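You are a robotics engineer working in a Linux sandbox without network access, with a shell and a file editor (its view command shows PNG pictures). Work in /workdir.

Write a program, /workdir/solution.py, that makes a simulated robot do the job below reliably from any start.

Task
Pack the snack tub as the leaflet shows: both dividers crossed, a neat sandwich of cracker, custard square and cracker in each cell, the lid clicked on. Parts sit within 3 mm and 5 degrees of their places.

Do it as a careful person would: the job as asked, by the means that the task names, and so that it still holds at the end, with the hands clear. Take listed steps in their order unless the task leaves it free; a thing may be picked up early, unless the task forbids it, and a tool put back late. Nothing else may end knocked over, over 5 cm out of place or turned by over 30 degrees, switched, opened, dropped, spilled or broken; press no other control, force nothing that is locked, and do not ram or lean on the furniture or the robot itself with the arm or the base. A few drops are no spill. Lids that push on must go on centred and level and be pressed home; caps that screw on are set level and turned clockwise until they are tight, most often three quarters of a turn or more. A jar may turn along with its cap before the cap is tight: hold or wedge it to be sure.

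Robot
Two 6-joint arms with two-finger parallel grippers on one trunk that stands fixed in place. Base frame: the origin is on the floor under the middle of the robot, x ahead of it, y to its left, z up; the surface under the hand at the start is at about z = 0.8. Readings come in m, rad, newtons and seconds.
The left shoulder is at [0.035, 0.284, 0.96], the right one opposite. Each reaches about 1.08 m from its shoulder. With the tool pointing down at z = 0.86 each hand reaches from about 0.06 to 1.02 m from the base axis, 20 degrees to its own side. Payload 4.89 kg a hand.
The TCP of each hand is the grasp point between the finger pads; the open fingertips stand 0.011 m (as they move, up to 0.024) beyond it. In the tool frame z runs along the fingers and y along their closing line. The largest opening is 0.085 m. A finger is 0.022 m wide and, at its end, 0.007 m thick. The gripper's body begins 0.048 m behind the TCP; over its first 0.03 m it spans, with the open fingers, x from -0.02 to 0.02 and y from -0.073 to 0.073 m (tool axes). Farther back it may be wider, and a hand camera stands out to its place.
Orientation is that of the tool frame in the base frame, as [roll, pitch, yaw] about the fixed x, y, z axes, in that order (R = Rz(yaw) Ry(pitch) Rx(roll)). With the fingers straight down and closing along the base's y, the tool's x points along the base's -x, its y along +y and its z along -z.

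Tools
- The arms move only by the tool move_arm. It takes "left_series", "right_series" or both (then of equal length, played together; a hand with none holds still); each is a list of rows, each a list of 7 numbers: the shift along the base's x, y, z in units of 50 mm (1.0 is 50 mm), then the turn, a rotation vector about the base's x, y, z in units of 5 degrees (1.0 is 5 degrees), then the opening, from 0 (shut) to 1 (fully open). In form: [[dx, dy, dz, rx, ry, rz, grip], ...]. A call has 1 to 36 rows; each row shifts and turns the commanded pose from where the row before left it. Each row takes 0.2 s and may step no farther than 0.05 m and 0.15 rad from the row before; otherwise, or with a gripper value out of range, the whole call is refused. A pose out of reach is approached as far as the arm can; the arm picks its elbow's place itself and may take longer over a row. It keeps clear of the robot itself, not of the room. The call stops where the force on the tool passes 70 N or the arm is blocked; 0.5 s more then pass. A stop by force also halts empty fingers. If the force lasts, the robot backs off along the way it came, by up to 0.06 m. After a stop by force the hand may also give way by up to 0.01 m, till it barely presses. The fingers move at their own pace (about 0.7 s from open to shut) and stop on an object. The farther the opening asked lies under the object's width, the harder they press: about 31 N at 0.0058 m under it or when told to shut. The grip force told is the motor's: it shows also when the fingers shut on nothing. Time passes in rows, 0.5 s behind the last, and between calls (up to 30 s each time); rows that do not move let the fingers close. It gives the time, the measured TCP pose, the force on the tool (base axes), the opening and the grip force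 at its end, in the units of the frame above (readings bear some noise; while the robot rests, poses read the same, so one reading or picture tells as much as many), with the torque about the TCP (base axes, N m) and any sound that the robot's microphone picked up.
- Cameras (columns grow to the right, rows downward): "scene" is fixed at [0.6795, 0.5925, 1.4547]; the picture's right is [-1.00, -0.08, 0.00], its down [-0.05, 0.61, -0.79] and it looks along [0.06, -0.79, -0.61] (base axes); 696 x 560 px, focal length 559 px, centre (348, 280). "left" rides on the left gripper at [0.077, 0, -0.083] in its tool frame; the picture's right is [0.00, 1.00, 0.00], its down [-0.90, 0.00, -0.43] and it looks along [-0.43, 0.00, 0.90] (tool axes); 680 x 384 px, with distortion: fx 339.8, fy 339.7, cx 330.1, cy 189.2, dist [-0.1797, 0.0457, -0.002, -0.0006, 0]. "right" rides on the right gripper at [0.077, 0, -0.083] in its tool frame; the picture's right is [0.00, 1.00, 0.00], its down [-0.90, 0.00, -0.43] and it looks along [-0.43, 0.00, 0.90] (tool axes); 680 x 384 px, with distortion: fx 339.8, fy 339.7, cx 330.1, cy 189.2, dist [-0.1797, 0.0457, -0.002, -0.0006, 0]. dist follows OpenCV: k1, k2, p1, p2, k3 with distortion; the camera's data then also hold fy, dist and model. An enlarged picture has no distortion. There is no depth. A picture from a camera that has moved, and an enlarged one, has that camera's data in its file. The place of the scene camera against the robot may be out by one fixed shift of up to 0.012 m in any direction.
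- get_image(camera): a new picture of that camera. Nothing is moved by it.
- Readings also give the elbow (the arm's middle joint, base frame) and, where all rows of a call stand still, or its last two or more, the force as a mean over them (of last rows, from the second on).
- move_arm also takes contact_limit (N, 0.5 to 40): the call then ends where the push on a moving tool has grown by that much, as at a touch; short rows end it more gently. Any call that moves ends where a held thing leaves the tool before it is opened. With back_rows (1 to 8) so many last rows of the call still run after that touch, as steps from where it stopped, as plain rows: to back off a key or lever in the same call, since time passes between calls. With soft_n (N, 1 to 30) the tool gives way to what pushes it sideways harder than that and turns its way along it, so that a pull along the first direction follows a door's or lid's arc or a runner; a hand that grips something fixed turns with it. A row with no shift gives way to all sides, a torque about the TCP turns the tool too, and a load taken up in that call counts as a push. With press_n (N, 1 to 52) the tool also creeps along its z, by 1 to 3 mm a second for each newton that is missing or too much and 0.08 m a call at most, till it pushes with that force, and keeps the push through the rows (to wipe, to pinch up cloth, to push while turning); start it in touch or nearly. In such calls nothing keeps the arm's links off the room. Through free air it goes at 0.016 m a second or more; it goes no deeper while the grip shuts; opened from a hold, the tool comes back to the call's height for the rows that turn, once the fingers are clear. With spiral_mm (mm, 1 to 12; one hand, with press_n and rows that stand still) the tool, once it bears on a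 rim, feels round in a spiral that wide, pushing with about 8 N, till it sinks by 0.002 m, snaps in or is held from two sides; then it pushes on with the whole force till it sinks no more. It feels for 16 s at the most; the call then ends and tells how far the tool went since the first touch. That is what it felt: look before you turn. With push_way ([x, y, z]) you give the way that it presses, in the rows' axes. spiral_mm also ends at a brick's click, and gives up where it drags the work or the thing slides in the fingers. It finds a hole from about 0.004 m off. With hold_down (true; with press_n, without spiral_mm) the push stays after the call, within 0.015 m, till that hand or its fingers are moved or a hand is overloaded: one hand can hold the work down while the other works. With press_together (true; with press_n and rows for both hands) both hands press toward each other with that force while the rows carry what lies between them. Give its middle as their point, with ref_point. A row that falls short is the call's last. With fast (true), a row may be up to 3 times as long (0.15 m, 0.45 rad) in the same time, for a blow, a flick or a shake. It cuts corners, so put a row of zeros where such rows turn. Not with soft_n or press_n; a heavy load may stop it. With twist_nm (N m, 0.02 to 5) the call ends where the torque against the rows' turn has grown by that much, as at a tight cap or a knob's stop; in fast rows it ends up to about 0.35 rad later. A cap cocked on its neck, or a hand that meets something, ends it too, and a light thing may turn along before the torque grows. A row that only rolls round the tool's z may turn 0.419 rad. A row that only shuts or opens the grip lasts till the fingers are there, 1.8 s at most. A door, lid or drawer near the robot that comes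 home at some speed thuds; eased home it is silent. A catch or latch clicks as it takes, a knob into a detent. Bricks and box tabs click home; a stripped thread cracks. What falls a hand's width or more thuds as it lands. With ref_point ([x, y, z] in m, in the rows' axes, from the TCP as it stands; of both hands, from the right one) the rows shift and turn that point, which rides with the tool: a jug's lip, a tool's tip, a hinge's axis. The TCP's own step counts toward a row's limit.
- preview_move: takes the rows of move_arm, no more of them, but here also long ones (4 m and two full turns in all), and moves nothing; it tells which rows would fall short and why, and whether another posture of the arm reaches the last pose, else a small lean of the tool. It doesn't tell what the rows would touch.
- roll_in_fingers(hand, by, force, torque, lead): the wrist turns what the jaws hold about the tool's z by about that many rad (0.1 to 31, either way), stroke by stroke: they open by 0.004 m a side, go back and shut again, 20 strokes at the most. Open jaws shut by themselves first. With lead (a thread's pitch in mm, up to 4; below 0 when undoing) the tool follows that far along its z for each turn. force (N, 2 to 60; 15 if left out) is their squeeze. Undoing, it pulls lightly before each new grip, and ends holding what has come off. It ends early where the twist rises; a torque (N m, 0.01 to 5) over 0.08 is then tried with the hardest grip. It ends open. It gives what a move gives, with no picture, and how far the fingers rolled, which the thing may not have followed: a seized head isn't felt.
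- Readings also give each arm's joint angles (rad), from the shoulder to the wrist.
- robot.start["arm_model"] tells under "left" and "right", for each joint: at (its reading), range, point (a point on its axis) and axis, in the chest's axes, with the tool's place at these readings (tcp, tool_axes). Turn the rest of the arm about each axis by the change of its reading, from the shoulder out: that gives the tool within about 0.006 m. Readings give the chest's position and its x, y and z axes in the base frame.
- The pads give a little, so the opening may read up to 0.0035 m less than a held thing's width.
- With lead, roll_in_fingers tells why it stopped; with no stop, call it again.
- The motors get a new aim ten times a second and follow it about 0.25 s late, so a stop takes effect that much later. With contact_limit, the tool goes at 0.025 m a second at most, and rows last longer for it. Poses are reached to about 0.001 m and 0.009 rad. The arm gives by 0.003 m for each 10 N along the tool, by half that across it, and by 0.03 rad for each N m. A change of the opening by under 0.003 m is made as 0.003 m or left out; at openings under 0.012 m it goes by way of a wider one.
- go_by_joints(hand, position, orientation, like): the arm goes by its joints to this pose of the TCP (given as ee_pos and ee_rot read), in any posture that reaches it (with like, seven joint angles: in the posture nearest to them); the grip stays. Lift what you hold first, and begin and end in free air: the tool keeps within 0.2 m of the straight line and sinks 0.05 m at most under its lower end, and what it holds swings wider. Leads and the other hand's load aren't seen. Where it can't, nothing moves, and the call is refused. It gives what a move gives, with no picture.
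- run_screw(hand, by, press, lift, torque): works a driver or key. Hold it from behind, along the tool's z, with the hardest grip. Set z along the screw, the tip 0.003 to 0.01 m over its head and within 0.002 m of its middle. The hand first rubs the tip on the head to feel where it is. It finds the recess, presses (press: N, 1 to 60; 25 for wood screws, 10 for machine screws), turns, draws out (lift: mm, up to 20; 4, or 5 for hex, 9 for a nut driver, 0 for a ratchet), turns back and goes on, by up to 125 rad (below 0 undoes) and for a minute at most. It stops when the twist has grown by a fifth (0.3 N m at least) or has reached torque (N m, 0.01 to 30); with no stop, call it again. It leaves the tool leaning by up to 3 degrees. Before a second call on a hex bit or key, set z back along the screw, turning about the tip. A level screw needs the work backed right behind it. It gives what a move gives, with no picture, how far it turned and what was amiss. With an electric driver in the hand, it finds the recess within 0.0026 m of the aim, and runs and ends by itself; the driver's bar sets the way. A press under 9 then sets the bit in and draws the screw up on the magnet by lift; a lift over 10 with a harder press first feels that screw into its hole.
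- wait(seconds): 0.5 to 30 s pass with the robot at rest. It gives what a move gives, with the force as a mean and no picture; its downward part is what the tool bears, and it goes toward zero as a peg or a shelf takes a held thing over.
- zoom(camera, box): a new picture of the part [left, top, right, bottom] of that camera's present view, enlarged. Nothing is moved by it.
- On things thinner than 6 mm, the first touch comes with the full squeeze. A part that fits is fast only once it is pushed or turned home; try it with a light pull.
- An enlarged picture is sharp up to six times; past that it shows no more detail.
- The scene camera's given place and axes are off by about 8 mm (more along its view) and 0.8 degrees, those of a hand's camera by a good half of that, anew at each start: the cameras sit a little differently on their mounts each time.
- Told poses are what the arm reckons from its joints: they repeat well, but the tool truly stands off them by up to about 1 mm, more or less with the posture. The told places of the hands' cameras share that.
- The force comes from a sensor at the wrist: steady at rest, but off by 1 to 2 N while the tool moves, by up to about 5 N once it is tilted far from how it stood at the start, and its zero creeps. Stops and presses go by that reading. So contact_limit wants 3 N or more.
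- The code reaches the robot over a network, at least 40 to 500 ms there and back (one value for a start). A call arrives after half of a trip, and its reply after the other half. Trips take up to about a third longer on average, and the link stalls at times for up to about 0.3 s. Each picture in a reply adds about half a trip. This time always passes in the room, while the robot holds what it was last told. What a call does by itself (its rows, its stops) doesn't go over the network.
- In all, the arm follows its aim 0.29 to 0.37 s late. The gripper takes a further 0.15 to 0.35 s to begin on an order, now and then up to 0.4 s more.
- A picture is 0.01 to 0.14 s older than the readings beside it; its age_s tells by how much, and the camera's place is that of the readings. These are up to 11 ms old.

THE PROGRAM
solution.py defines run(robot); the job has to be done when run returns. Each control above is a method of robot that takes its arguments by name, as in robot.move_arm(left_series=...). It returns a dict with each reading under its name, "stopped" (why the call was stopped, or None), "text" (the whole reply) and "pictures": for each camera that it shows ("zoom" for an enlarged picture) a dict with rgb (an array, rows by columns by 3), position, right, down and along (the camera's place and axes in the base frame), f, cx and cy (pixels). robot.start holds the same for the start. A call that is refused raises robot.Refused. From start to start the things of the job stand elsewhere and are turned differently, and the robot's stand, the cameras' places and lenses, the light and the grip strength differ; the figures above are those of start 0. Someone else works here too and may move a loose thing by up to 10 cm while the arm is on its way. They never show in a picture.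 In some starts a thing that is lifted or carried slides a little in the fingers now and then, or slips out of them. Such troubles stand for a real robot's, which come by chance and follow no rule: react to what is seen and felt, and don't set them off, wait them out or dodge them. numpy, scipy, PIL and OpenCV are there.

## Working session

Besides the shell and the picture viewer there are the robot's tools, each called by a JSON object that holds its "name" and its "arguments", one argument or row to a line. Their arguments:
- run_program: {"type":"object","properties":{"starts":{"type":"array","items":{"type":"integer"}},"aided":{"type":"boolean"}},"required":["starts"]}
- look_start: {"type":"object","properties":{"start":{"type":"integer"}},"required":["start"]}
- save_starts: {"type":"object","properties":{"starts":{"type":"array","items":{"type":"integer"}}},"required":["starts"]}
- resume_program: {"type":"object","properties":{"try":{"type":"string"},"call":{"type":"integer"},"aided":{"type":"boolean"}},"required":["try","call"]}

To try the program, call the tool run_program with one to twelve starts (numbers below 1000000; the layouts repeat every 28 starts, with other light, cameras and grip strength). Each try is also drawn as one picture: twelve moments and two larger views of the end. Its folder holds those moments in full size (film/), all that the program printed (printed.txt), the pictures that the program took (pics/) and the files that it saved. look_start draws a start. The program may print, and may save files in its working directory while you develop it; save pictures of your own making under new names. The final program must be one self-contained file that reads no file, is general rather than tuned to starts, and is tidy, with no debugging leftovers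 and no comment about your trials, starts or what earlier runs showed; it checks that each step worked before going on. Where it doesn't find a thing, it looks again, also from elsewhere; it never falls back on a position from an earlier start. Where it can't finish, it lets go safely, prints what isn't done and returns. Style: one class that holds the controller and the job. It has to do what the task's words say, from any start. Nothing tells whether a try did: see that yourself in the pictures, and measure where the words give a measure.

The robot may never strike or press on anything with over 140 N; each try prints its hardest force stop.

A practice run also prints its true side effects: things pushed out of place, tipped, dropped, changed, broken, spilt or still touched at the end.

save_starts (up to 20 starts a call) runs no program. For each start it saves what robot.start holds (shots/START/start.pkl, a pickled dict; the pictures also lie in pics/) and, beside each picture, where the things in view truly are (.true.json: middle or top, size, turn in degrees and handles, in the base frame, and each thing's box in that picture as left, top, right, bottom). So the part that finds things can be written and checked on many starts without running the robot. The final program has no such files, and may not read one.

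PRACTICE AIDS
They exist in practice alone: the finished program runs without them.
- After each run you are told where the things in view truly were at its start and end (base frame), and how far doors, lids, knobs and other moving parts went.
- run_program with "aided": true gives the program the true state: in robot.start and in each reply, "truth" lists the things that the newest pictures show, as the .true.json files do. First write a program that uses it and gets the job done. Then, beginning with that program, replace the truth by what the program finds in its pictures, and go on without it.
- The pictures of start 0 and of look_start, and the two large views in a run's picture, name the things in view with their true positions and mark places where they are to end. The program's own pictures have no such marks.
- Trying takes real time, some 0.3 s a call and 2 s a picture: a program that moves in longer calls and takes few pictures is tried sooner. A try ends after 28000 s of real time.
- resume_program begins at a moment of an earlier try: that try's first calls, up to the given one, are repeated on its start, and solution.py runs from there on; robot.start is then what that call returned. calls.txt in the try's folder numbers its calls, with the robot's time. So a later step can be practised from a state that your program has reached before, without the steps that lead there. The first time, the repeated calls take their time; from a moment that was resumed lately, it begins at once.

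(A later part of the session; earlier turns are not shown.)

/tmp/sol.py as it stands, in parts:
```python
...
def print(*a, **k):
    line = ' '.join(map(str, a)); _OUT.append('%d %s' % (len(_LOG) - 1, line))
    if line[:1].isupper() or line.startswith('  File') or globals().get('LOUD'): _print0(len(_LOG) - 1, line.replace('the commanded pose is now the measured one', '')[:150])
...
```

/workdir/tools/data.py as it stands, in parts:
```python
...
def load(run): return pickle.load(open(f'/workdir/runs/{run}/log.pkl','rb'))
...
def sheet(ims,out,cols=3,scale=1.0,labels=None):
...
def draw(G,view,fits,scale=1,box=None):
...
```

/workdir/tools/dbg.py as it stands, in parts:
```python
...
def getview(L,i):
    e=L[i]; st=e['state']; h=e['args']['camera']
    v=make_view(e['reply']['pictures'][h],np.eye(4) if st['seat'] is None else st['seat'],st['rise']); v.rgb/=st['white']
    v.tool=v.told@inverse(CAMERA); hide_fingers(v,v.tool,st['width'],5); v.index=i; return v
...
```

```bash
cd /workdir/tools; python3 dbg.py 038_start46 list 205 216 | grep -v "^   " | cut -c1-170; python3 - <<'EOF'
from dbg import *
L=load('038_start46'); ids=[i for i in range(216,258) if 'state' in L[i]]; print(ids)
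print([t for t in L[ids[-1]]['reply']['truth'] if 'divider' in t['name']])
sheet([draw(G,getview(L,i),[]) for i in (ids[4],ids[5],ids[-4],ids[-1])],'a.png',2,1,[ids[4],ids[5],ids[-4],ids[-1]])
EOF
```

```text
205 pick/travel/move 6 [ 0.8631 -0.4362  0.8825] F [-0.2, -0.2, -0.1] w 22.6 0.1N 
206 IMG pick/_look
207 fetch/pick/move 4 [ 0.8632 -0.4363  0.8682] F [-0.5, -0.4, -0.4] w 22.6 0.2N 
208 IMG pick/_look
209 fetch/pick/move 2 [ 0.8621 -0.4362  0.8669] F [-0.4, -0.2, -0.1] w 22.6 0.1N 
210 pack/fetch/pick 8 [ 0.8623 -0.4361  0.8467] F [-0.4, -0.5, 0.1] w 22.6 0.0N 
211 pick/grip/set_opening 1 [ 0.8623 -0.4361  0.8467] F [-0.4, -0.5, 0.0] w 3.0 22.2N 
212 fetch/pick/move 4 [ 0.862  -0.4362  0.8609] F [-0.2, -0.3, -1.0] w 3.0 22.8N 
213 IMG pick/_look
214 carry/travel/move 15 [ 0.8617 -0.4036  0.9055] F [0.0, -0.9, -0.4] w 0.0 22.7N stopped in row 4 (right hand): the held thing left the tool; the comma
215 empty_hands/let_go/set_opening 1 [ 0.8618 -0.4034  0.9057] F [0.0, -1.1, 0.0] w 0.0 22.5N 
[221, 223, 226, 228, 230, 232, 234, 236, 238, 240, 242, 244, 246, 248, 250, 252, 254, 256]
[{'name': 'long divider', 'centre': [0.881, -0.229, 0.819], 'size': [0.19, 0.003, 0.03], 'yaw': -86.0, 'tilt': 0, 'foot_top_z': [0.804, 0.834]}, {'name': 'short divider', 'centre': [0.833, -0.467, 0.801], 'size': [0.139, 0.003, 0.03], 'yaw': -72.0, 'tilt': 90, 'foot_top_z': [0.8, 0.803]}]
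```

View /workdir/view/a.png

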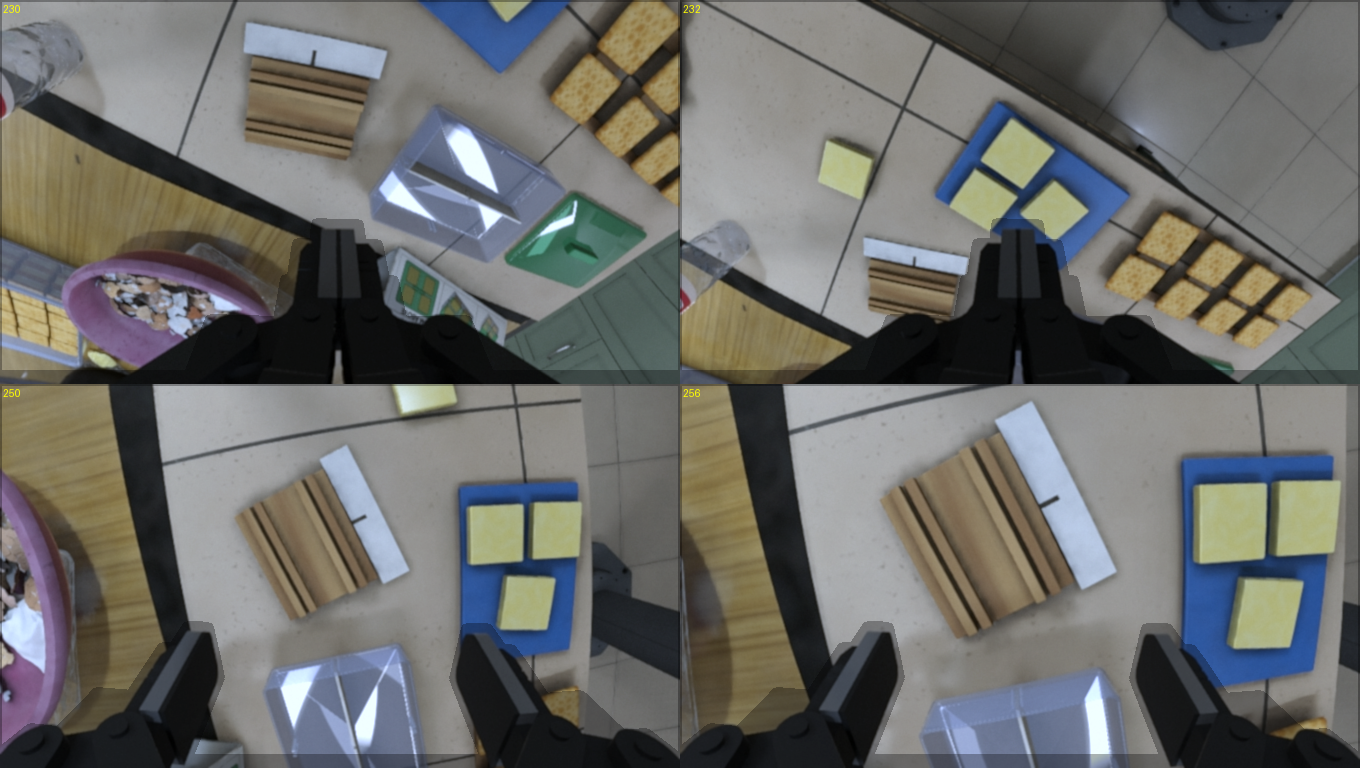

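```bash
cd /workdir; ls src tools; wc -l src/*; cat src/e_job.py
```

```text
src:
a_geometry.py
b_views.py
c_fit.py
d_plan.py
e_job.py

tools:
build.sh
collect.py
data.py
dbg.py
devtail.py
ed.py
ev.py
explore_base.py
fl.py
k.py
mont.py
recorder.py
slides.py
surveys.py
t_cal2.py
t_cal3.py
t_calib.py
t_col.py
t_det.py
t_det2.py
t_end.py
t_final.py
t_fit.py
t_grasp.py
t_grip.py
t_grip2.py
t_lay.py
t_lid.py
t_like.py
t_mos.py
t_pick.py
t_plan.py
t_prop.py
t_shape.py
t_stop.py
t_sur.py
t_sur2.py
t_sur2b.py
t_tub.py
t_x.py
t_z.py
truth.py
x_div.py
x_drag.py
x_drop.py
x_gap.py
x_grip.py
x_lid.py
x_res.py
x_resume.py
x_rib.py
x_small.py
   96 src/a_geometry.py
  141 src/b_views.py
  404 src/c_fit.py
  190 src/d_plan.py
  858 src/e_job.py
 1689 total


# ---------------------------------------------------------------- the robot

PACKER, HELPER = "right", "left"
PARTS = (TUB, LID, CRACKER, CUSTARD, LONG, SHORT)
BENCH = (np.array([0.45, -0.80]), np.array([1.08, 0.45]))
PARKED = {"right": (0.46, -0.50, 1.08), "left": (0.46, 0.50, 1.08)}
OVERVIEW = {"right": [(0.62, -0.10, 0), (0.82, -0.12, 12), (0.82, -0.45, 12), (0.60, -0.45, 0)],
            "left": [(0.62, 0.15, 0), (0.82, 0.15, 12)]}
# Yaw, lean, distance and roll of each view, and how far aside it aims.
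CALIBRATION_VIEWS = [(0, -25, 0.20, 0, 0), (0, -20, 0.24, 0, 0.12), (0, -20, 0.24, 0, -0.12), (0, 0, 0.24, 0, 0),
                     (80, -10, 0.22, 0, 0), (40, -15, 0.30, 15, 0), (0, 15, 0.30, 0, 0), (-40, -15, 0.30, -15, 0),
                     (-80, -10, 0.22, 0, 0)]
STEEP_VIEWS = [(80, -15), (70, -8), (50, 0), (25, 0), (25, 10), (25, 20)]
SLANTED_VIEWS = [(100, 10), (80, 10), (60, 10), (40, 15)]
TRAVEL_Z = 0.885
STEEPEST_TOOL = 45.0
ATTEMPTS = 12
NUDGE_OPENING = 0.03
WRIST_SENSOR = 0.15
TOUCH_FORCE, TOUCH_TORQUE = 2.0, 0.07
NUDGES = [(reach * x, reach * y, reach * y) for reach in (0.001, 0.002, 0.003)
          for x, y in ((0, 1), (0, -1), (1, 0), (-1, 0), (1, 1), (-1, -1), (1, -1), (-1, 1))]


class SnackPacker:
    """The arms' controller and the packing job.

    All poses are kept as the hand cameras see them. A LookupError means that a thing is not
    where or as it was thought to be and is answered by looking again; a RuntimeError ends the job.
    """

    def __init__(self, robot):
        self.robot, self.reply = robot, robot.start
        self.hands = {name: SimpleNamespace(tool=self.told_pose(name), opening=MAX_OPENING, load=None,
                                            seat=None, rise=0.0, white=np.ones(3, np.float32))
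                      for name in ARM_BASE}
        self.known = {kind.name: [] for kind in PARTS}
        self.fixtures = {}
        self.tub_views = []
        self.packed = []
        self.failed_grasps = []
        self.farthest = np.inf
        self.stray = None
        self.clicked = False

    # ------------------------------------------------------------ moving

    def told_pose(self, hand):
        rotation = Rotation.from_euler("xyz", self.reply[hand + "_ee_rot"]).as_matrix()
        return pose_of(self.reply[hand + "_ee_pos"], rotation)

    def tool(self, hand):
        """Where the tool stands: as the last picture told it, and moved by the rows since."""
        return self.hands[hand].tool

    def play(self, hand, rows, **options):
        """Plays rows of shifts and turns; True if they ran to their end."""
        arm = self.hands[hand]
        for first in range(0, len(rows), 36):
            batch = np.array(rows[first:first + 36])
            series = np.column_stack([batch[:, :3] / 0.05, np.degrees(batch[:, 3:]) / 5,
                                      np.full(len(batch), arm.opening / MAX_OPENING)])
            self.reply = self.robot.move_arm(**{hand + "_series": series.tolist()}, **options)
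            if self.reply["stopped"]:
                arm.tool = shifted(self.told_pose(hand), arm.rise * UP)
                return False
            for row in batch:
                arm.tool = twisted(arm.tool, row)
        return True

    def glide(self, hand, *poses, step=0.04, **options):
        """Runs the tool along straight lines through the poses, in whole steps of the arm's
        resolution; True if it arrived."""
        rows, at = [], self.tool(hand)
        for goal in poses:
            start, twist = at, np.round(twist_between(at, goal) / RESOLUTION) * RESOLUTION
            count = max(np.linalg.norm(twist[:3]) / step, np.linalg.norm(twist[3:]) / min(0.13, 5 * step), 1)
            for share in np.linspace(0, 1, int(np.ceil(count)) + 1)[1:]:
                next_pose = drawn_in(hand, twisted(start, share * twist))
                rows.append(twist_between(at, next_pose))
                at = next_pose
        return self.play(hand, rows + [np.zeros(6)], **options)

    def move(self, hand, *poses, **options):
        if not self.glide(hand, *poses, **options):
            raise LookupError("the arm was stopped: " + str(self.reply["stopped"]))

    def travel(self, hand, goal, height=TRAVEL_Z, **options):
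        """Goes up, over and down; wide turns are made nearer to the robot and never through its back."""
        start = self.tool(hand)
        if gap(start, goal) < 0.01 and abs(tool_yaw(goal) - tool_yaw(start)) < 10:
            return self.move(hand, goal, **options)
        way = [shifted(pose, UP * max(height - pose[2, 3], 0.0)) for pose in (start, goal)]
        swing = tool_yaw(goal) - tool_yaw(start)
        if abs(swing) > 100:
            way.insert(1, pose_of((way[0][:3, 3] + way[1][:3, 3]) / 2 - [0.05, 0, 0], turn("z", swing / 2) @ start[:3, :3]))
        return self.move(hand, *way, goal, **options)

    def set_opening(self, hand, opening):
        """Moves the fingers alone and gives the opening that they came to."""
        self.hands[hand].opening = opening
        for _ in range(3):
            if self.play(hand, [np.zeros(6)]):
                break
        return self.reply[hand + "_gripper_width"]

    def lift_clear(self, hand, height=TRAVEL_Z, step=0.008):
        self.move(hand, shifted(self.tool(hand), max(height - self.tool(hand)[2, 3], 0.0) * UP), step=step)

    def park(self, hand):
        self.travel(hand, pose_of(PARKED[hand], tool_rotation(0)), 1.05)

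    def take_turn(self, hand):
        """Clears the other arm out of this one's way."""
        other = HELPER if hand == PACKER else PACKER
        if np.linalg.norm(self.tool(other)[:3, 3] - PARKED[other]) > 0.02:
            self.park(other)

    # ------------------------------------------------------------ seeing

    def look(self, hand):
        """A new view from the hand. It also renews the pose of the tool and of what it holds."""
        arm = self.hands[hand]
        picture = self.robot.get_image(camera=hand)["pictures"][hand]
        view = make_view(picture, np.eye(4) if arm.seat is None else arm.seat, arm.rise)
        view.rgb /= arm.white
        view.screens = [(kind, tub @ place) for kind, place in self.packed[:2] for tub in self.known[TUB.name]]
        arm.tool = view.told @ inverse(CAMERA)
        hide_fingers(view, arm.tool, self.reply[hand + "_gripper_width"], 16 if arm.seat is None else 5)
        if arm.load:
            self.measure_load(view, arm.tool, arm.load)
        return view

    def measure_load(self, view, tool, load):
        """Fits the held part: first as the pads must have set it, then as it may have slid in them."""
        kind, pose = load.kind, tool @ load.pose
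        if kind.thin or kind is TUB:
            fit = fit_pose([view], kind, pose, freedom(y=0.002, yaw=0.02))
            pose = fit.pose if fit.support > 0.8 else pose
        elif kind is LID:
            fit = fit_pose([view], kind, pose, freedom(0.001, 0.003, pitch=0.03, yaw=0.02))
            slid = fit_pose([view], kind, pose, freedom(0.001, 0.01, 0.005, 0.1, 0.03, 0.02), (0, 0.008, 0.01))
            pose = slid.pose if slid.strength > fit.strength + 0.05 else fit.pose
        else:
            fit = fit_pose([view], on_any_ground(kind), pose, freedom(x=0.003))
            along = fit_pose([view], on_any_ground(kind), pose, freedom(x=0.01), (0.008, 0, 0))
            down = fit_pose([view], on_any_ground(kind), shifted(pose, -0.005 * UP), freedom(z=0.01), (0, 0, 0.006))
            if along.strength > fit.strength + 0.12:
                fit = along
            if down.strength > fit.strength + 0.07 and (pose - down.pose)[2, 3] > 0.0018:
                fit = down
            if fit is down or fit is along: print("   slid?", kind.name, ((inverse(pose) @ fit.pose)[:3, 3] * 1e3).round(1), round(fit.strength, 2))
            pose = fit.pose if fit.strength > 0.2 else pose
        load.pose = inverse(tool) @ pose
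        hide_part(view, kind, pose)

    def look_round(self, hand, target, distance, slanted=False):
        """Two views of a point from opposite sides, as steep as the arm's reach allows, or three slanted ones."""
        heading = np.degrees(np.arctan2(*(target - ARM_BASE[hand])[1::-1]))
        if not self.hands[hand].load:
            self.hands[hand].opening = MAX_OPENING
        for swing, lean in SLANTED_VIEWS if slanted else STEEP_VIEWS:
            poses = [viewpoint(target, np.clip(heading + side * swing, -120, 120), lean, distance)
                     for side in (-1, 1) + (0,) * slanted]
            if all(gap(pose, drawn_in(hand, pose)) < 0.015 for pose in poses):
                break
        views = []
        for pose in sorted(poses, key=lambda pose: abs(tool_yaw(pose) - tool_yaw(self.tool(hand)))):
            self.travel(hand, pose)
            views.append(self.look(hand))
        return views

    def scan(self, hand, count=None, yaw=0.0):
        self.take_turn(hand)
        views = []
        for x, y, lean in OVERVIEW[hand][:count]:
            self.travel(hand, pose_of([x, y, 1.08], tool_rotation(yaw, lean)))
            views.append(self.look(hand))
        return views

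    def calibrate(self, hand):
        """Finds the camera's white point and seat, and the table's height, from views of the crackers."""
        arm = self.hands[hand]
        for count, yaw in ((2, 0), (None, 30), (None, -30)):
            arm.white = np.ones(3, np.float32)
            views = self.scan(hand, count, yaw)
            arm.white = table_colour(views)
            for view in views:
                view.rgb /= arm.white
            crackers = [pose[:3, 3] for _, pose in propose(views, CRACKER, CRACKER.top, *BENCH, least=0.5)]
            if len(crackers) < 4:
                continue
            middle = np.mean(sorted(crackers, key=lambda spot: np.linalg.norm(spot - ARM_BASE[hand]))[:4], 0)
            middle[2] = CRACKER.top
            close = []
            for yaw, lean, distance, roll, aside in CALIBRATION_VIEWS:
                self.travel(hand, viewpoint(middle + [0, aside, 0], yaw, lean, distance, roll))
                close.append(self.look(hand))
            solved = solve_seat(close + views, middle)
            heights = solved.points[abs(solved.points[:, 2] - CRACKER.top) < 0.006, 2] if solved else []
            if len(heights) > 15:
                arm.seat, arm.rise = solved.seat, CRACKER.top - np.median(heights)
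                return
        raise RuntimeError(f"the {hand} camera could not be calibrated")

    def survey(self, attempt):
        """Looks over the whole bench, from another side at each attempt, and lists what lies on it."""
        for hand, arm in self.hands.items():
            if arm.seat is None:
                self.calibrate(hand)
        yaw = (0, 30, -30)[attempt % 3]
        views = self.scan(HELPER, yaw=yaw) + self.scan(PACKER, yaw=yaw)
        self.notice(views, TUB, *BENCH)
        for view in views:
            hide_part(view, TUB, self.tub, 4)
        for kind in PARTS[1:]:
            self.known[kind.name] = []
            stands = [at[:2, 3] for at in self.fixture(STAND) + self.known[LONG.name]]
            if not (kind.thin and stands and self.notice(views, kind, stands[0] - 0.1, stands[0] + 0.1)):
                self.notice(views, kind, *BENCH)
            for view in views if kind is LONG and self.known[LONG.name] else ():
                hide_part(view, LONG, self.known[LONG.name][0])
        self.find_fixtures(views)
        self.farthest = min(self.farthest, max(pose[0, 3] for _, pose in self.obstacles(None, None)) + 0.11)

    def fixture(self, kind):
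        return [pose for other, pose in self.fixtures.values() if other is kind]

    def find_fixtures(self, views):
        """The board by its colour; the rack and the stand by what they carry."""
        def box_round(kind, points):
            (x, y), size, yaw = cv2.minAreaRect(np.float32(points))
            self.fixtures[kind.name] = kind, flat_pose(x, y, TABLE_Z + kind.size[2] / 2, yaw + 90 * (size[1] > size[0]))

        grid = plane_grid(*BENCH, 0.002, BOARD.top)
        blue = (mosaic(views, [likeness(view, BOARD) for view in views], grid)[0] > 0.6).astype(np.uint8)
        blue = cv2.morphologyEx(blue, cv2.MORPH_OPEN, np.ones((3, 3)))
        count, labels, stats, _ = cv2.connectedComponentsWithStats(cv2.dilate(blue, np.ones((15, 15))))
        if count > 1:
            largest = labels == 1 + stats[1:, cv2.CC_STAT_AREA].argmax()
            box_round(BOARD, grid[largest & (blue > 0)][:, :2])
        racked = [pose for pose in self.known[CRACKER.name] if abs(pose[2, 3] - CRACKER.top + 0.003) < 0.007]
        if len(racked) > 6 and not self.fixture(RACK):
            box_round(RACK, np.concatenate([footprint(CRACKER, pose) for pose in racked]))
        dividers = [footprint(kind, pose) for kind in (LONG, SHORT) for pose in self.known[kind.name]]
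        if dividers and not self.fixture(STAND):
            box_round(STAND, np.concatenate(dividers))

    def packed_poses(self, kind):
        return [self.tub @ place for other, place in self.packed if other is kind]

    def count_left(self, kind):
        return kind.count - len(self.packed_poses(kind))

    def notice(self, views, kind, low, high):
        """Renews the list of loose parts of one kind from what the views show of an area."""
        def is_packed(pose):
            return any(gap(pose, at) < 0.015 and pose[2, 3] < at[2, 3] + 0.0025 for at in self.packed_poses(kind))

        def should_show(pose):
            inside = (pose[:2, 3] > low + 0.01).all() and (pose[:2, 3] < high - 0.01).all()
            return inside and any(in_sight(view, kind, pose) > 0.9 for view in views)

        left = self.count_left(kind)
        last = self.tub if kind is TUB and self.known[TUB.name] else None
        found = [pose for pose in detect(views, kind, low, high, last)
                 if pose[0, 3] < self.farthest and (kind.period > 90.0 or not is_packed(pose))][:left]
        unseen = [pose for pose in self.known[kind.name]
                  if (kind is TUB or not should_show(pose)) and all(gap(pose, other) > 0.04 for other in found)]
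        if found and last is not None:
            found = [min(turns_of(found[0], 180), key=lambda pose: abs(wrap(yaw_of(pose) - yaw_of(last))))]
< truncated lines 341-648 >
...shift @ downhill, 0.0) + 0.007) * downhill), step=0.002, contact_limit=4)
        else:
            self.drag(hand, np.array([*shift, 0, 0, np.radians(swing)]), 2 * (top_of(kind, pose) - pose[2, 3]) + 0.003)
        self.lift_clear(hand)
        return [(other, place) for other, place in self.packed[2:] if gap(self.tub @ place, cell) < 0.01 and not pushes]

    # ------------------------------------------------------------ the job

    def better_spot(self, tub):
        """A free spot, and a grasp to get the tub there, where the arm reaches its cells with less effort."""
        staying = packing_effort(PACKER, tub, np.zeros((1, 3)))[0]
        if self.packed and np.isfinite(staying):
            return None
        obstacles = self.obstacles(TUB, tub)
        ground = cv2.convexHull(np.float32(np.concatenate([footprint(kind, pose) for kind, pose in obstacles + [(TUB, tub)]])))
        shifts = plane_grid((-0.2, -0.2), (0.2, 0.2), 0.005, 0.0).reshape(-1, 3)
        spots = []
        for angle in range(-90, 90, 5):
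            turned = tub @ flat_pose(0, 0, 0, angle)
            costs = packing_effort(PACKER, turned, shifts) + 0.7 + 8 * np.linalg.norm(shifts, axis=1) + abs(angle) / 150
            spots += [(cost, turned, shift) for cost, shift in zip(costs, shifts) if np.isfinite(cost)]
        for cost, turned, shift in sorted(spots, key=lambda spot: spot[0]):
            if cost > staying:
                return None
            goal = shifted(turned, shift)
            if all(cv2.pointPolygonTest(ground, tuple(corner), True) > -0.01 for corner in footprint(TUB, goal)) \
                    and all(flat_gap(TUB, goal, kind, pose) > (0.016 if kind is CUSTARD else 0.008)
                            for kind, pose in obstacles if gap(goal, pose) < 0.13 + kind.size[0]):
                choice = self.choose_grasp(PACKER, TUB, tub, goal)
                if choice:
                    return goal, choice
        if not np.isfinite(staying):
            raise LookupError("the tub can't be brought within reach")
        return None

    def make_tub_reachable(self):
        """Shifts and turns the tub, if need be, so that the arm gets to all its cells."""
        tub, views = self.locate(PACKER, TUB, self.tub)
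        spot = self.better_spot(tub)
        if spot:
            goal, choice = spot
            self.pick(PACKER, TUB, views, *choice)
            self.set_down(PACKER, goal)
            self.locate(PACKER, TUB, goal)
        if not self.packed:
            # The far cells come first, so that nothing is carried over a finished layer.
            self.known[TUB.name] = [max(turns_of(self.tub, 180), key=lambda pose: pose[0, 1])]

    def move_to_rack(self, hand, kind, views, pose):
        """Lays a part that can't go straight to its place on the rack, in the packing arm's reach.
        False if this hand has no way to."""
        others = [(other, at) for other, at in self.obstacles(kind, pose) if other is not RACK]
        height = (RACK.size[2] + kind.size[2]) / 2
        if kind is LID:
            spots = [flat_pose(along, 0, height, 0) for along in (-0.045, 0.045, 0.0)]
        else:
            spots = [flat_pose(x, y, height, 90) for x in SLAT_PLACES[:3] for y in (0.035, -0.035)]
        goals = [max(turns_of(rack, 180), key=lambda at: at[1, 0]) @ spot for rack in self.fixture(RACK) for spot in spots]
        for goal in goals:
            if gap(goal, pose) > 0.01 and all(flat_gap(kind, goal, other, at) > 0.004 for other, at in others):
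                choice = self.choose_grasp(hand, kind, pose, goal, rough=True)
                if choice:
                    self.pick(hand, kind, views, *choice)
                    self.set_down(hand, goal)
                    return True
        return False

    def next_guess(self, kind):
        """Where to look for the next part: the one nearest to the tub goes first."""
        known, stray, self.stray = self.known[kind.name], self.stray, None
        if stray is not None:
            return next((pose for pose in known if gap(stray, pose) < 0.02), stray)
        guesses = known or [shifted(stand, 0.014 * UP) for stand in self.fixture(STAND) if kind.thin]
        if not guesses:
            raise LookupError(f"no {kind.name} is in sight")
        return min(guesses, key=lambda pose: flat_gap(kind, pose, TUB, self.tub))

    def sort_out(self, hand, kind, pose):
        """Nudges food in the tub. If that shifts a stack, the food is taken off and the stack is set right."""
        for under, place in self.nudge(hand, kind, pose)[-1:]:
            pose, views = self.locate(hand, kind, pose)
            if not self.move_to_rack(hand, kind, views, pose):
                raise RuntimeError(f"a {kind.name} is stuck in the tub")
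            for _ in range(4):
                tub, views = self.locate(hand, TUB, self.tub)
                pose = fit_loose(views, under, tub @ place, 0.015, 8).pose
                print("Stack", under.name, ((inverse(tub @ place) @ pose)[:3, 3] * 1e3).round(1))
                if is_at(under, pose, tub @ place, 0.6):
                    break
                self.nudge(hand, under, pose)
            self.stray = None

    def wants_nudge(self, kind, pose, place):
        """Whether food in the tub lies on the floor of its own cell, or has already eluded the fingers."""
        at_home = gap(pose, self.tub @ place) < 0.025 and len(self.packed) < 6
        return at_home or sum(gap(pose, failed) < 0.03 for failed in self.failed_grasps) > 1

    def fetch(self, kind, place):
        """Takes a part of this kind with a hand that can bring it to its place, and names that hand.
        Food that lies askew in the tub may be nudged instead; then no hand is named."""
        for _ in range(3):
            guess = self.next_guess(kind)
            able = [hand for hand in ARM_BASE if self.choose_grasp(hand, kind, guess, self.tub @ place)]
            nearest = sorted(ARM_BASE, key=lambda hand: np.linalg.norm(guess[:3, 3] - ARM_BASE[hand]) + 0.1 * (hand == HELPER))
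            for hand in able + [hand for hand in nearest if hand not in able]:
                self.take_turn(hand)
                if hand == HELPER and hand in able:
                    self.locate(hand, TUB, self.tub)
                guess, views = self.locate(hand, kind, guess)
                choice = (hand == PACKER or hand in able) and self.choose_grasp(hand, kind, guess, self.tub @ place)
                in_tub = kind.period == 90.0 and distance_to(TUB, self.tub, guess[:3, 3]) < 0.005
                if in_tub and self.wants_nudge(kind, guess, place):
                    return self.sort_out(hand, kind, guess)
                if choice:
                    self.pick(hand, kind, views, *choice)
                    return hand
                if not kind.thin and self.move_to_rack(hand, kind, views, guess):
                    break
                if in_tub:
                    return self.sort_out(hand, kind, guess)
            else:
                break
        raise LookupError(f"the fingers can't get at the {kind.name}")

    def gauge_divider(self, hand, goal):
        """Touches the rim with each end in turn, which shows how the divider hangs in the fingers."""
        load = self.hands[hand].load
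        ends = np.array([[way * (load.kind.size[0] / 2 - 0.004), 0, -load.kind.size[2] / 2] for way in (1, -1)])
        level = shifted(self.tool_for(hand, goal), (self.hover(load.kind, goal) - goal)[:3, 3])
        sags, lift = [], 0.016
        for end in ends:
            tool = shifted(level, (level @ load.pose)[:3, 0] * np.sign(end[0]) * 0.008 + lift * UP)
            self.move(hand, shifted(self.tool(hand), (tool - self.tool(hand))[2, 3] * UP), tool, step=0.01)
            if not self.sink(hand, lift + 0.022, 2 * TOUCH_FORCE, TOUCH_TORQUE):
                raise LookupError(f"the {load.kind.name} doesn't meet the rim")
            sags.append(apply(self.tool(hand) @ load.pose, end)[2] - RIM_Z + 0.0003)
            lift = abs(sags[0]) + 0.002
        print("   sags", np.round(sags, 4))
        self.move(hand, shifted(self.tool(hand), (max(sags) - sags[1] + 0.006) * UP), step=0.01)
        pitch = np.degrees((sags[0] - sags[1]) / (2 * ends[0, 0])) * (np.ptp(sags) > 0.002)
        load.pose = load.pose @ pose_of([0, 0, -np.mean(sags)], turn("y", pitch))

    def insert_divider(self, hand, kind, place):
        """Works the divider into its grooves and pushes it down to the floor."""
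        self.carry(hand, self.tub @ place)
        self.gauge_divider(hand, self.tub @ place)
        self.line_up(hand, place)
        goal = self.tub @ place
        if not self.work_in(hand, goal, RIB_HEIGHT - 0.006 if kind is LONG else 0.010):
            raise LookupError(f"the {kind.name} doesn't find its grooves")
        pushed = self.sink(hand, self.height_over(hand, goal) + 0.002, 6.0)
        print("  pushed", pushed, self.height_over(hand, goal))
        if self.height_over(hand, goal) > 0.003:
            raise LookupError(f"the {kind.name} doesn't go down")
        self.release(hand)

    def lay_food(self, hand, kind, place):
        """Lowers the part to its place, but no deeper than the fingers' links clear the rim."""
        self.carry(hand, self.tub @ place)
        self.line_up(hand, place)
        goal = self.tub @ place
        links = apply(self.tool_for(hand, goal), [[x, 0, tip_length(kind.size[1]) - FINGER_DEPTH] for x in (-0.01, 0.01)])
        end = max(RIM_Z - links[:, 2].min(), 0.0)
        self.move(hand, shifted(self.tool(hand), (0.009 - self.height_over(hand, goal)) * UP), step=0.002, contact_limit=4)
        touched = self.sink(hand, self.height_over(hand, goal) - end)
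        print("   touch", touched, round(self.height_over(hand, goal), 4))
        if self.height_over(hand, goal) > max(end + 0.002, 0.004):
            self.stray = goal
            raise LookupError(f"something lies in the {kind.name}'s place")
        self.release(hand)

    def close_lid(self, hand, kind, place):
        """Nests the lid on the rim, presses it home and tries it with a light pull."""
        goal = self.tub @ place
        self.carry(hand, goal)
        for _ in range(2):
            self.look(hand)
            self.move(hand, shifted(self.tool_for(hand, goal), 0.015 * UP), step=0.005)
        bare = self.feel(hand)[0]
        if not self.work_in(hand, goal, 0.005) or self.height_over(hand, goal) < -0.002:
            raise LookupError("the lid doesn't nest on the tub")
        nested = self.tool(hand)
        for _ in range(20):
            force = self.feel(hand, 0.002)[0] - bare
            if "snap" in str(self.reply.get("heard")) or force > 45:
                break
        print("   pressed", force, self.reply.get("heard"))
        self.move(hand, shifted(nested, 0.002 * UP), step=0.003)
        weight = bare - self.feel(hand)[0]
        print("   weight", weight)
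        self.move(hand, shifted(nested, -0.002 * UP), step=0.001)
        if weight < 1.0:
            raise LookupError("the lid hasn't clicked on")
        self.clicked = True
        self.release(hand)

    def sits_right(self, kind, place):
        """Looks into the tub: True if the part is at its place. Else any that lies there is listed as loose."""
        before = self.tub
        self.take_turn(PACKER)
        if kind is LID:
            off = inverse(self.tub @ place) @ self.locate(PACKER, LID, self.tub @ place)[0] if self.clicked else None
            if off is not None: print("Lid off", (off[:3, 3] * 1e3).round(1), round(tilt_of(off), 1))
            return self.clicked and abs(off[2, 3]) < 0.004 and tilt_of(off) < 2
        tub, views = self.locate(PACKER, TUB, self.tub)
        goal = tub @ place
        if kind.thin:
            fit = fit_pose(views, kind, goal, freedom(y=0.005, z=0.003, pitch=0.03, yaw=0.05))
            found = [fit.pose] if fit.support > 0.6 else []
        else:
            found = self.notice(views, kind, tub[:2, 3] - 0.12, tub[:2, 3] + 0.12)
        for pose in found:
            off = inverse(goal) @ pose
            if gap(pose, goal) < 0.02:
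                print(kind.name, place[:2, 3], "off", (off[:3, 3] * 1e3).round(1), round(wrap(yaw_of(off), kind.period), 1),
                      round(tilt_of(off), 1), "tub moved", ((inverse(before) @ self.tub)[:2, 3] * 1e3).round(1))
            if is_at(kind, pose, goal):
                self.stray = None
                self.known[kind.name] = [other for other in self.known[kind.name] if other is not pose]
                return True
        return False

    def holds(self, hand):
        return self.reply[hand + "_gripper_force"] > 0.7 and self.reply[hand + "_gripper_width"] > 0.001

    def empty_hands(self):
        """Puts back what a hand still holds and lifts both hands clear."""
        for hand, arm in self.hands.items():
            if arm.load and self.holds(hand):
                self.lift_clear(hand, TRAVEL_Z + 0.015, 0.004)
                self.set_down(hand, arm.load.origin)
            else:
                self.let_go(hand, min(self.reply[hand + "_gripper_width"] + 0.004 * self.holds(hand), MAX_OPENING))
                self.lift_clear(hand)

    def pack(self, kind, place):
        """One step of the leaflet, tried again till the part is seen to sit right."""
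        put = self.insert_divider if kind.thin else self.close_lid if kind is LID else self.lay_food
        for attempt in range(ATTEMPTS):
            try:
                if attempt or not self.packed:
                    self.empty_hands()
                    self.survey(attempt)
                    self.make_tub_reachable()
                if attempt and self.sits_right(kind, place):
                    return
                hand = self.fetch(kind, place)
                if hand:
                    put(hand, kind, place)
                if self.sits_right(kind, place):
                    return
                print(f"Looking again: the {kind.name} doesn't sit right.")
            except LookupError as trouble:
                print(f"Looking again: {trouble}.")
        raise RuntimeError(f"the {kind.name} could not be put in its place")

    def give_up(self, reason):
        """Lets go safely and tells what is left to do."""
        for step in (self.empty_hands, self.empty_hands, lambda: self.park(PACKER)):
            with suppress(LookupError, self.robot.Refused):
                step()
        left = ", ".join(kind.name for kind, _ in STEPS[len(self.packed):])
        print(f"Stopped: {reason}. Not packed: {left or 'nothing'}.")

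    def run(self):
        try:
            for kind, place in STEPS:
                self.pack(kind, place)
                self.packed.append((kind, place))
            self.park(PACKER)
        except (RuntimeError, LookupError, self.robot.Refused) as reason:
            self.give_up(reason)
        else:
            print("The tub is packed and its lid is on.")


def run(robot):
    SnackPacker(robot).run()
```

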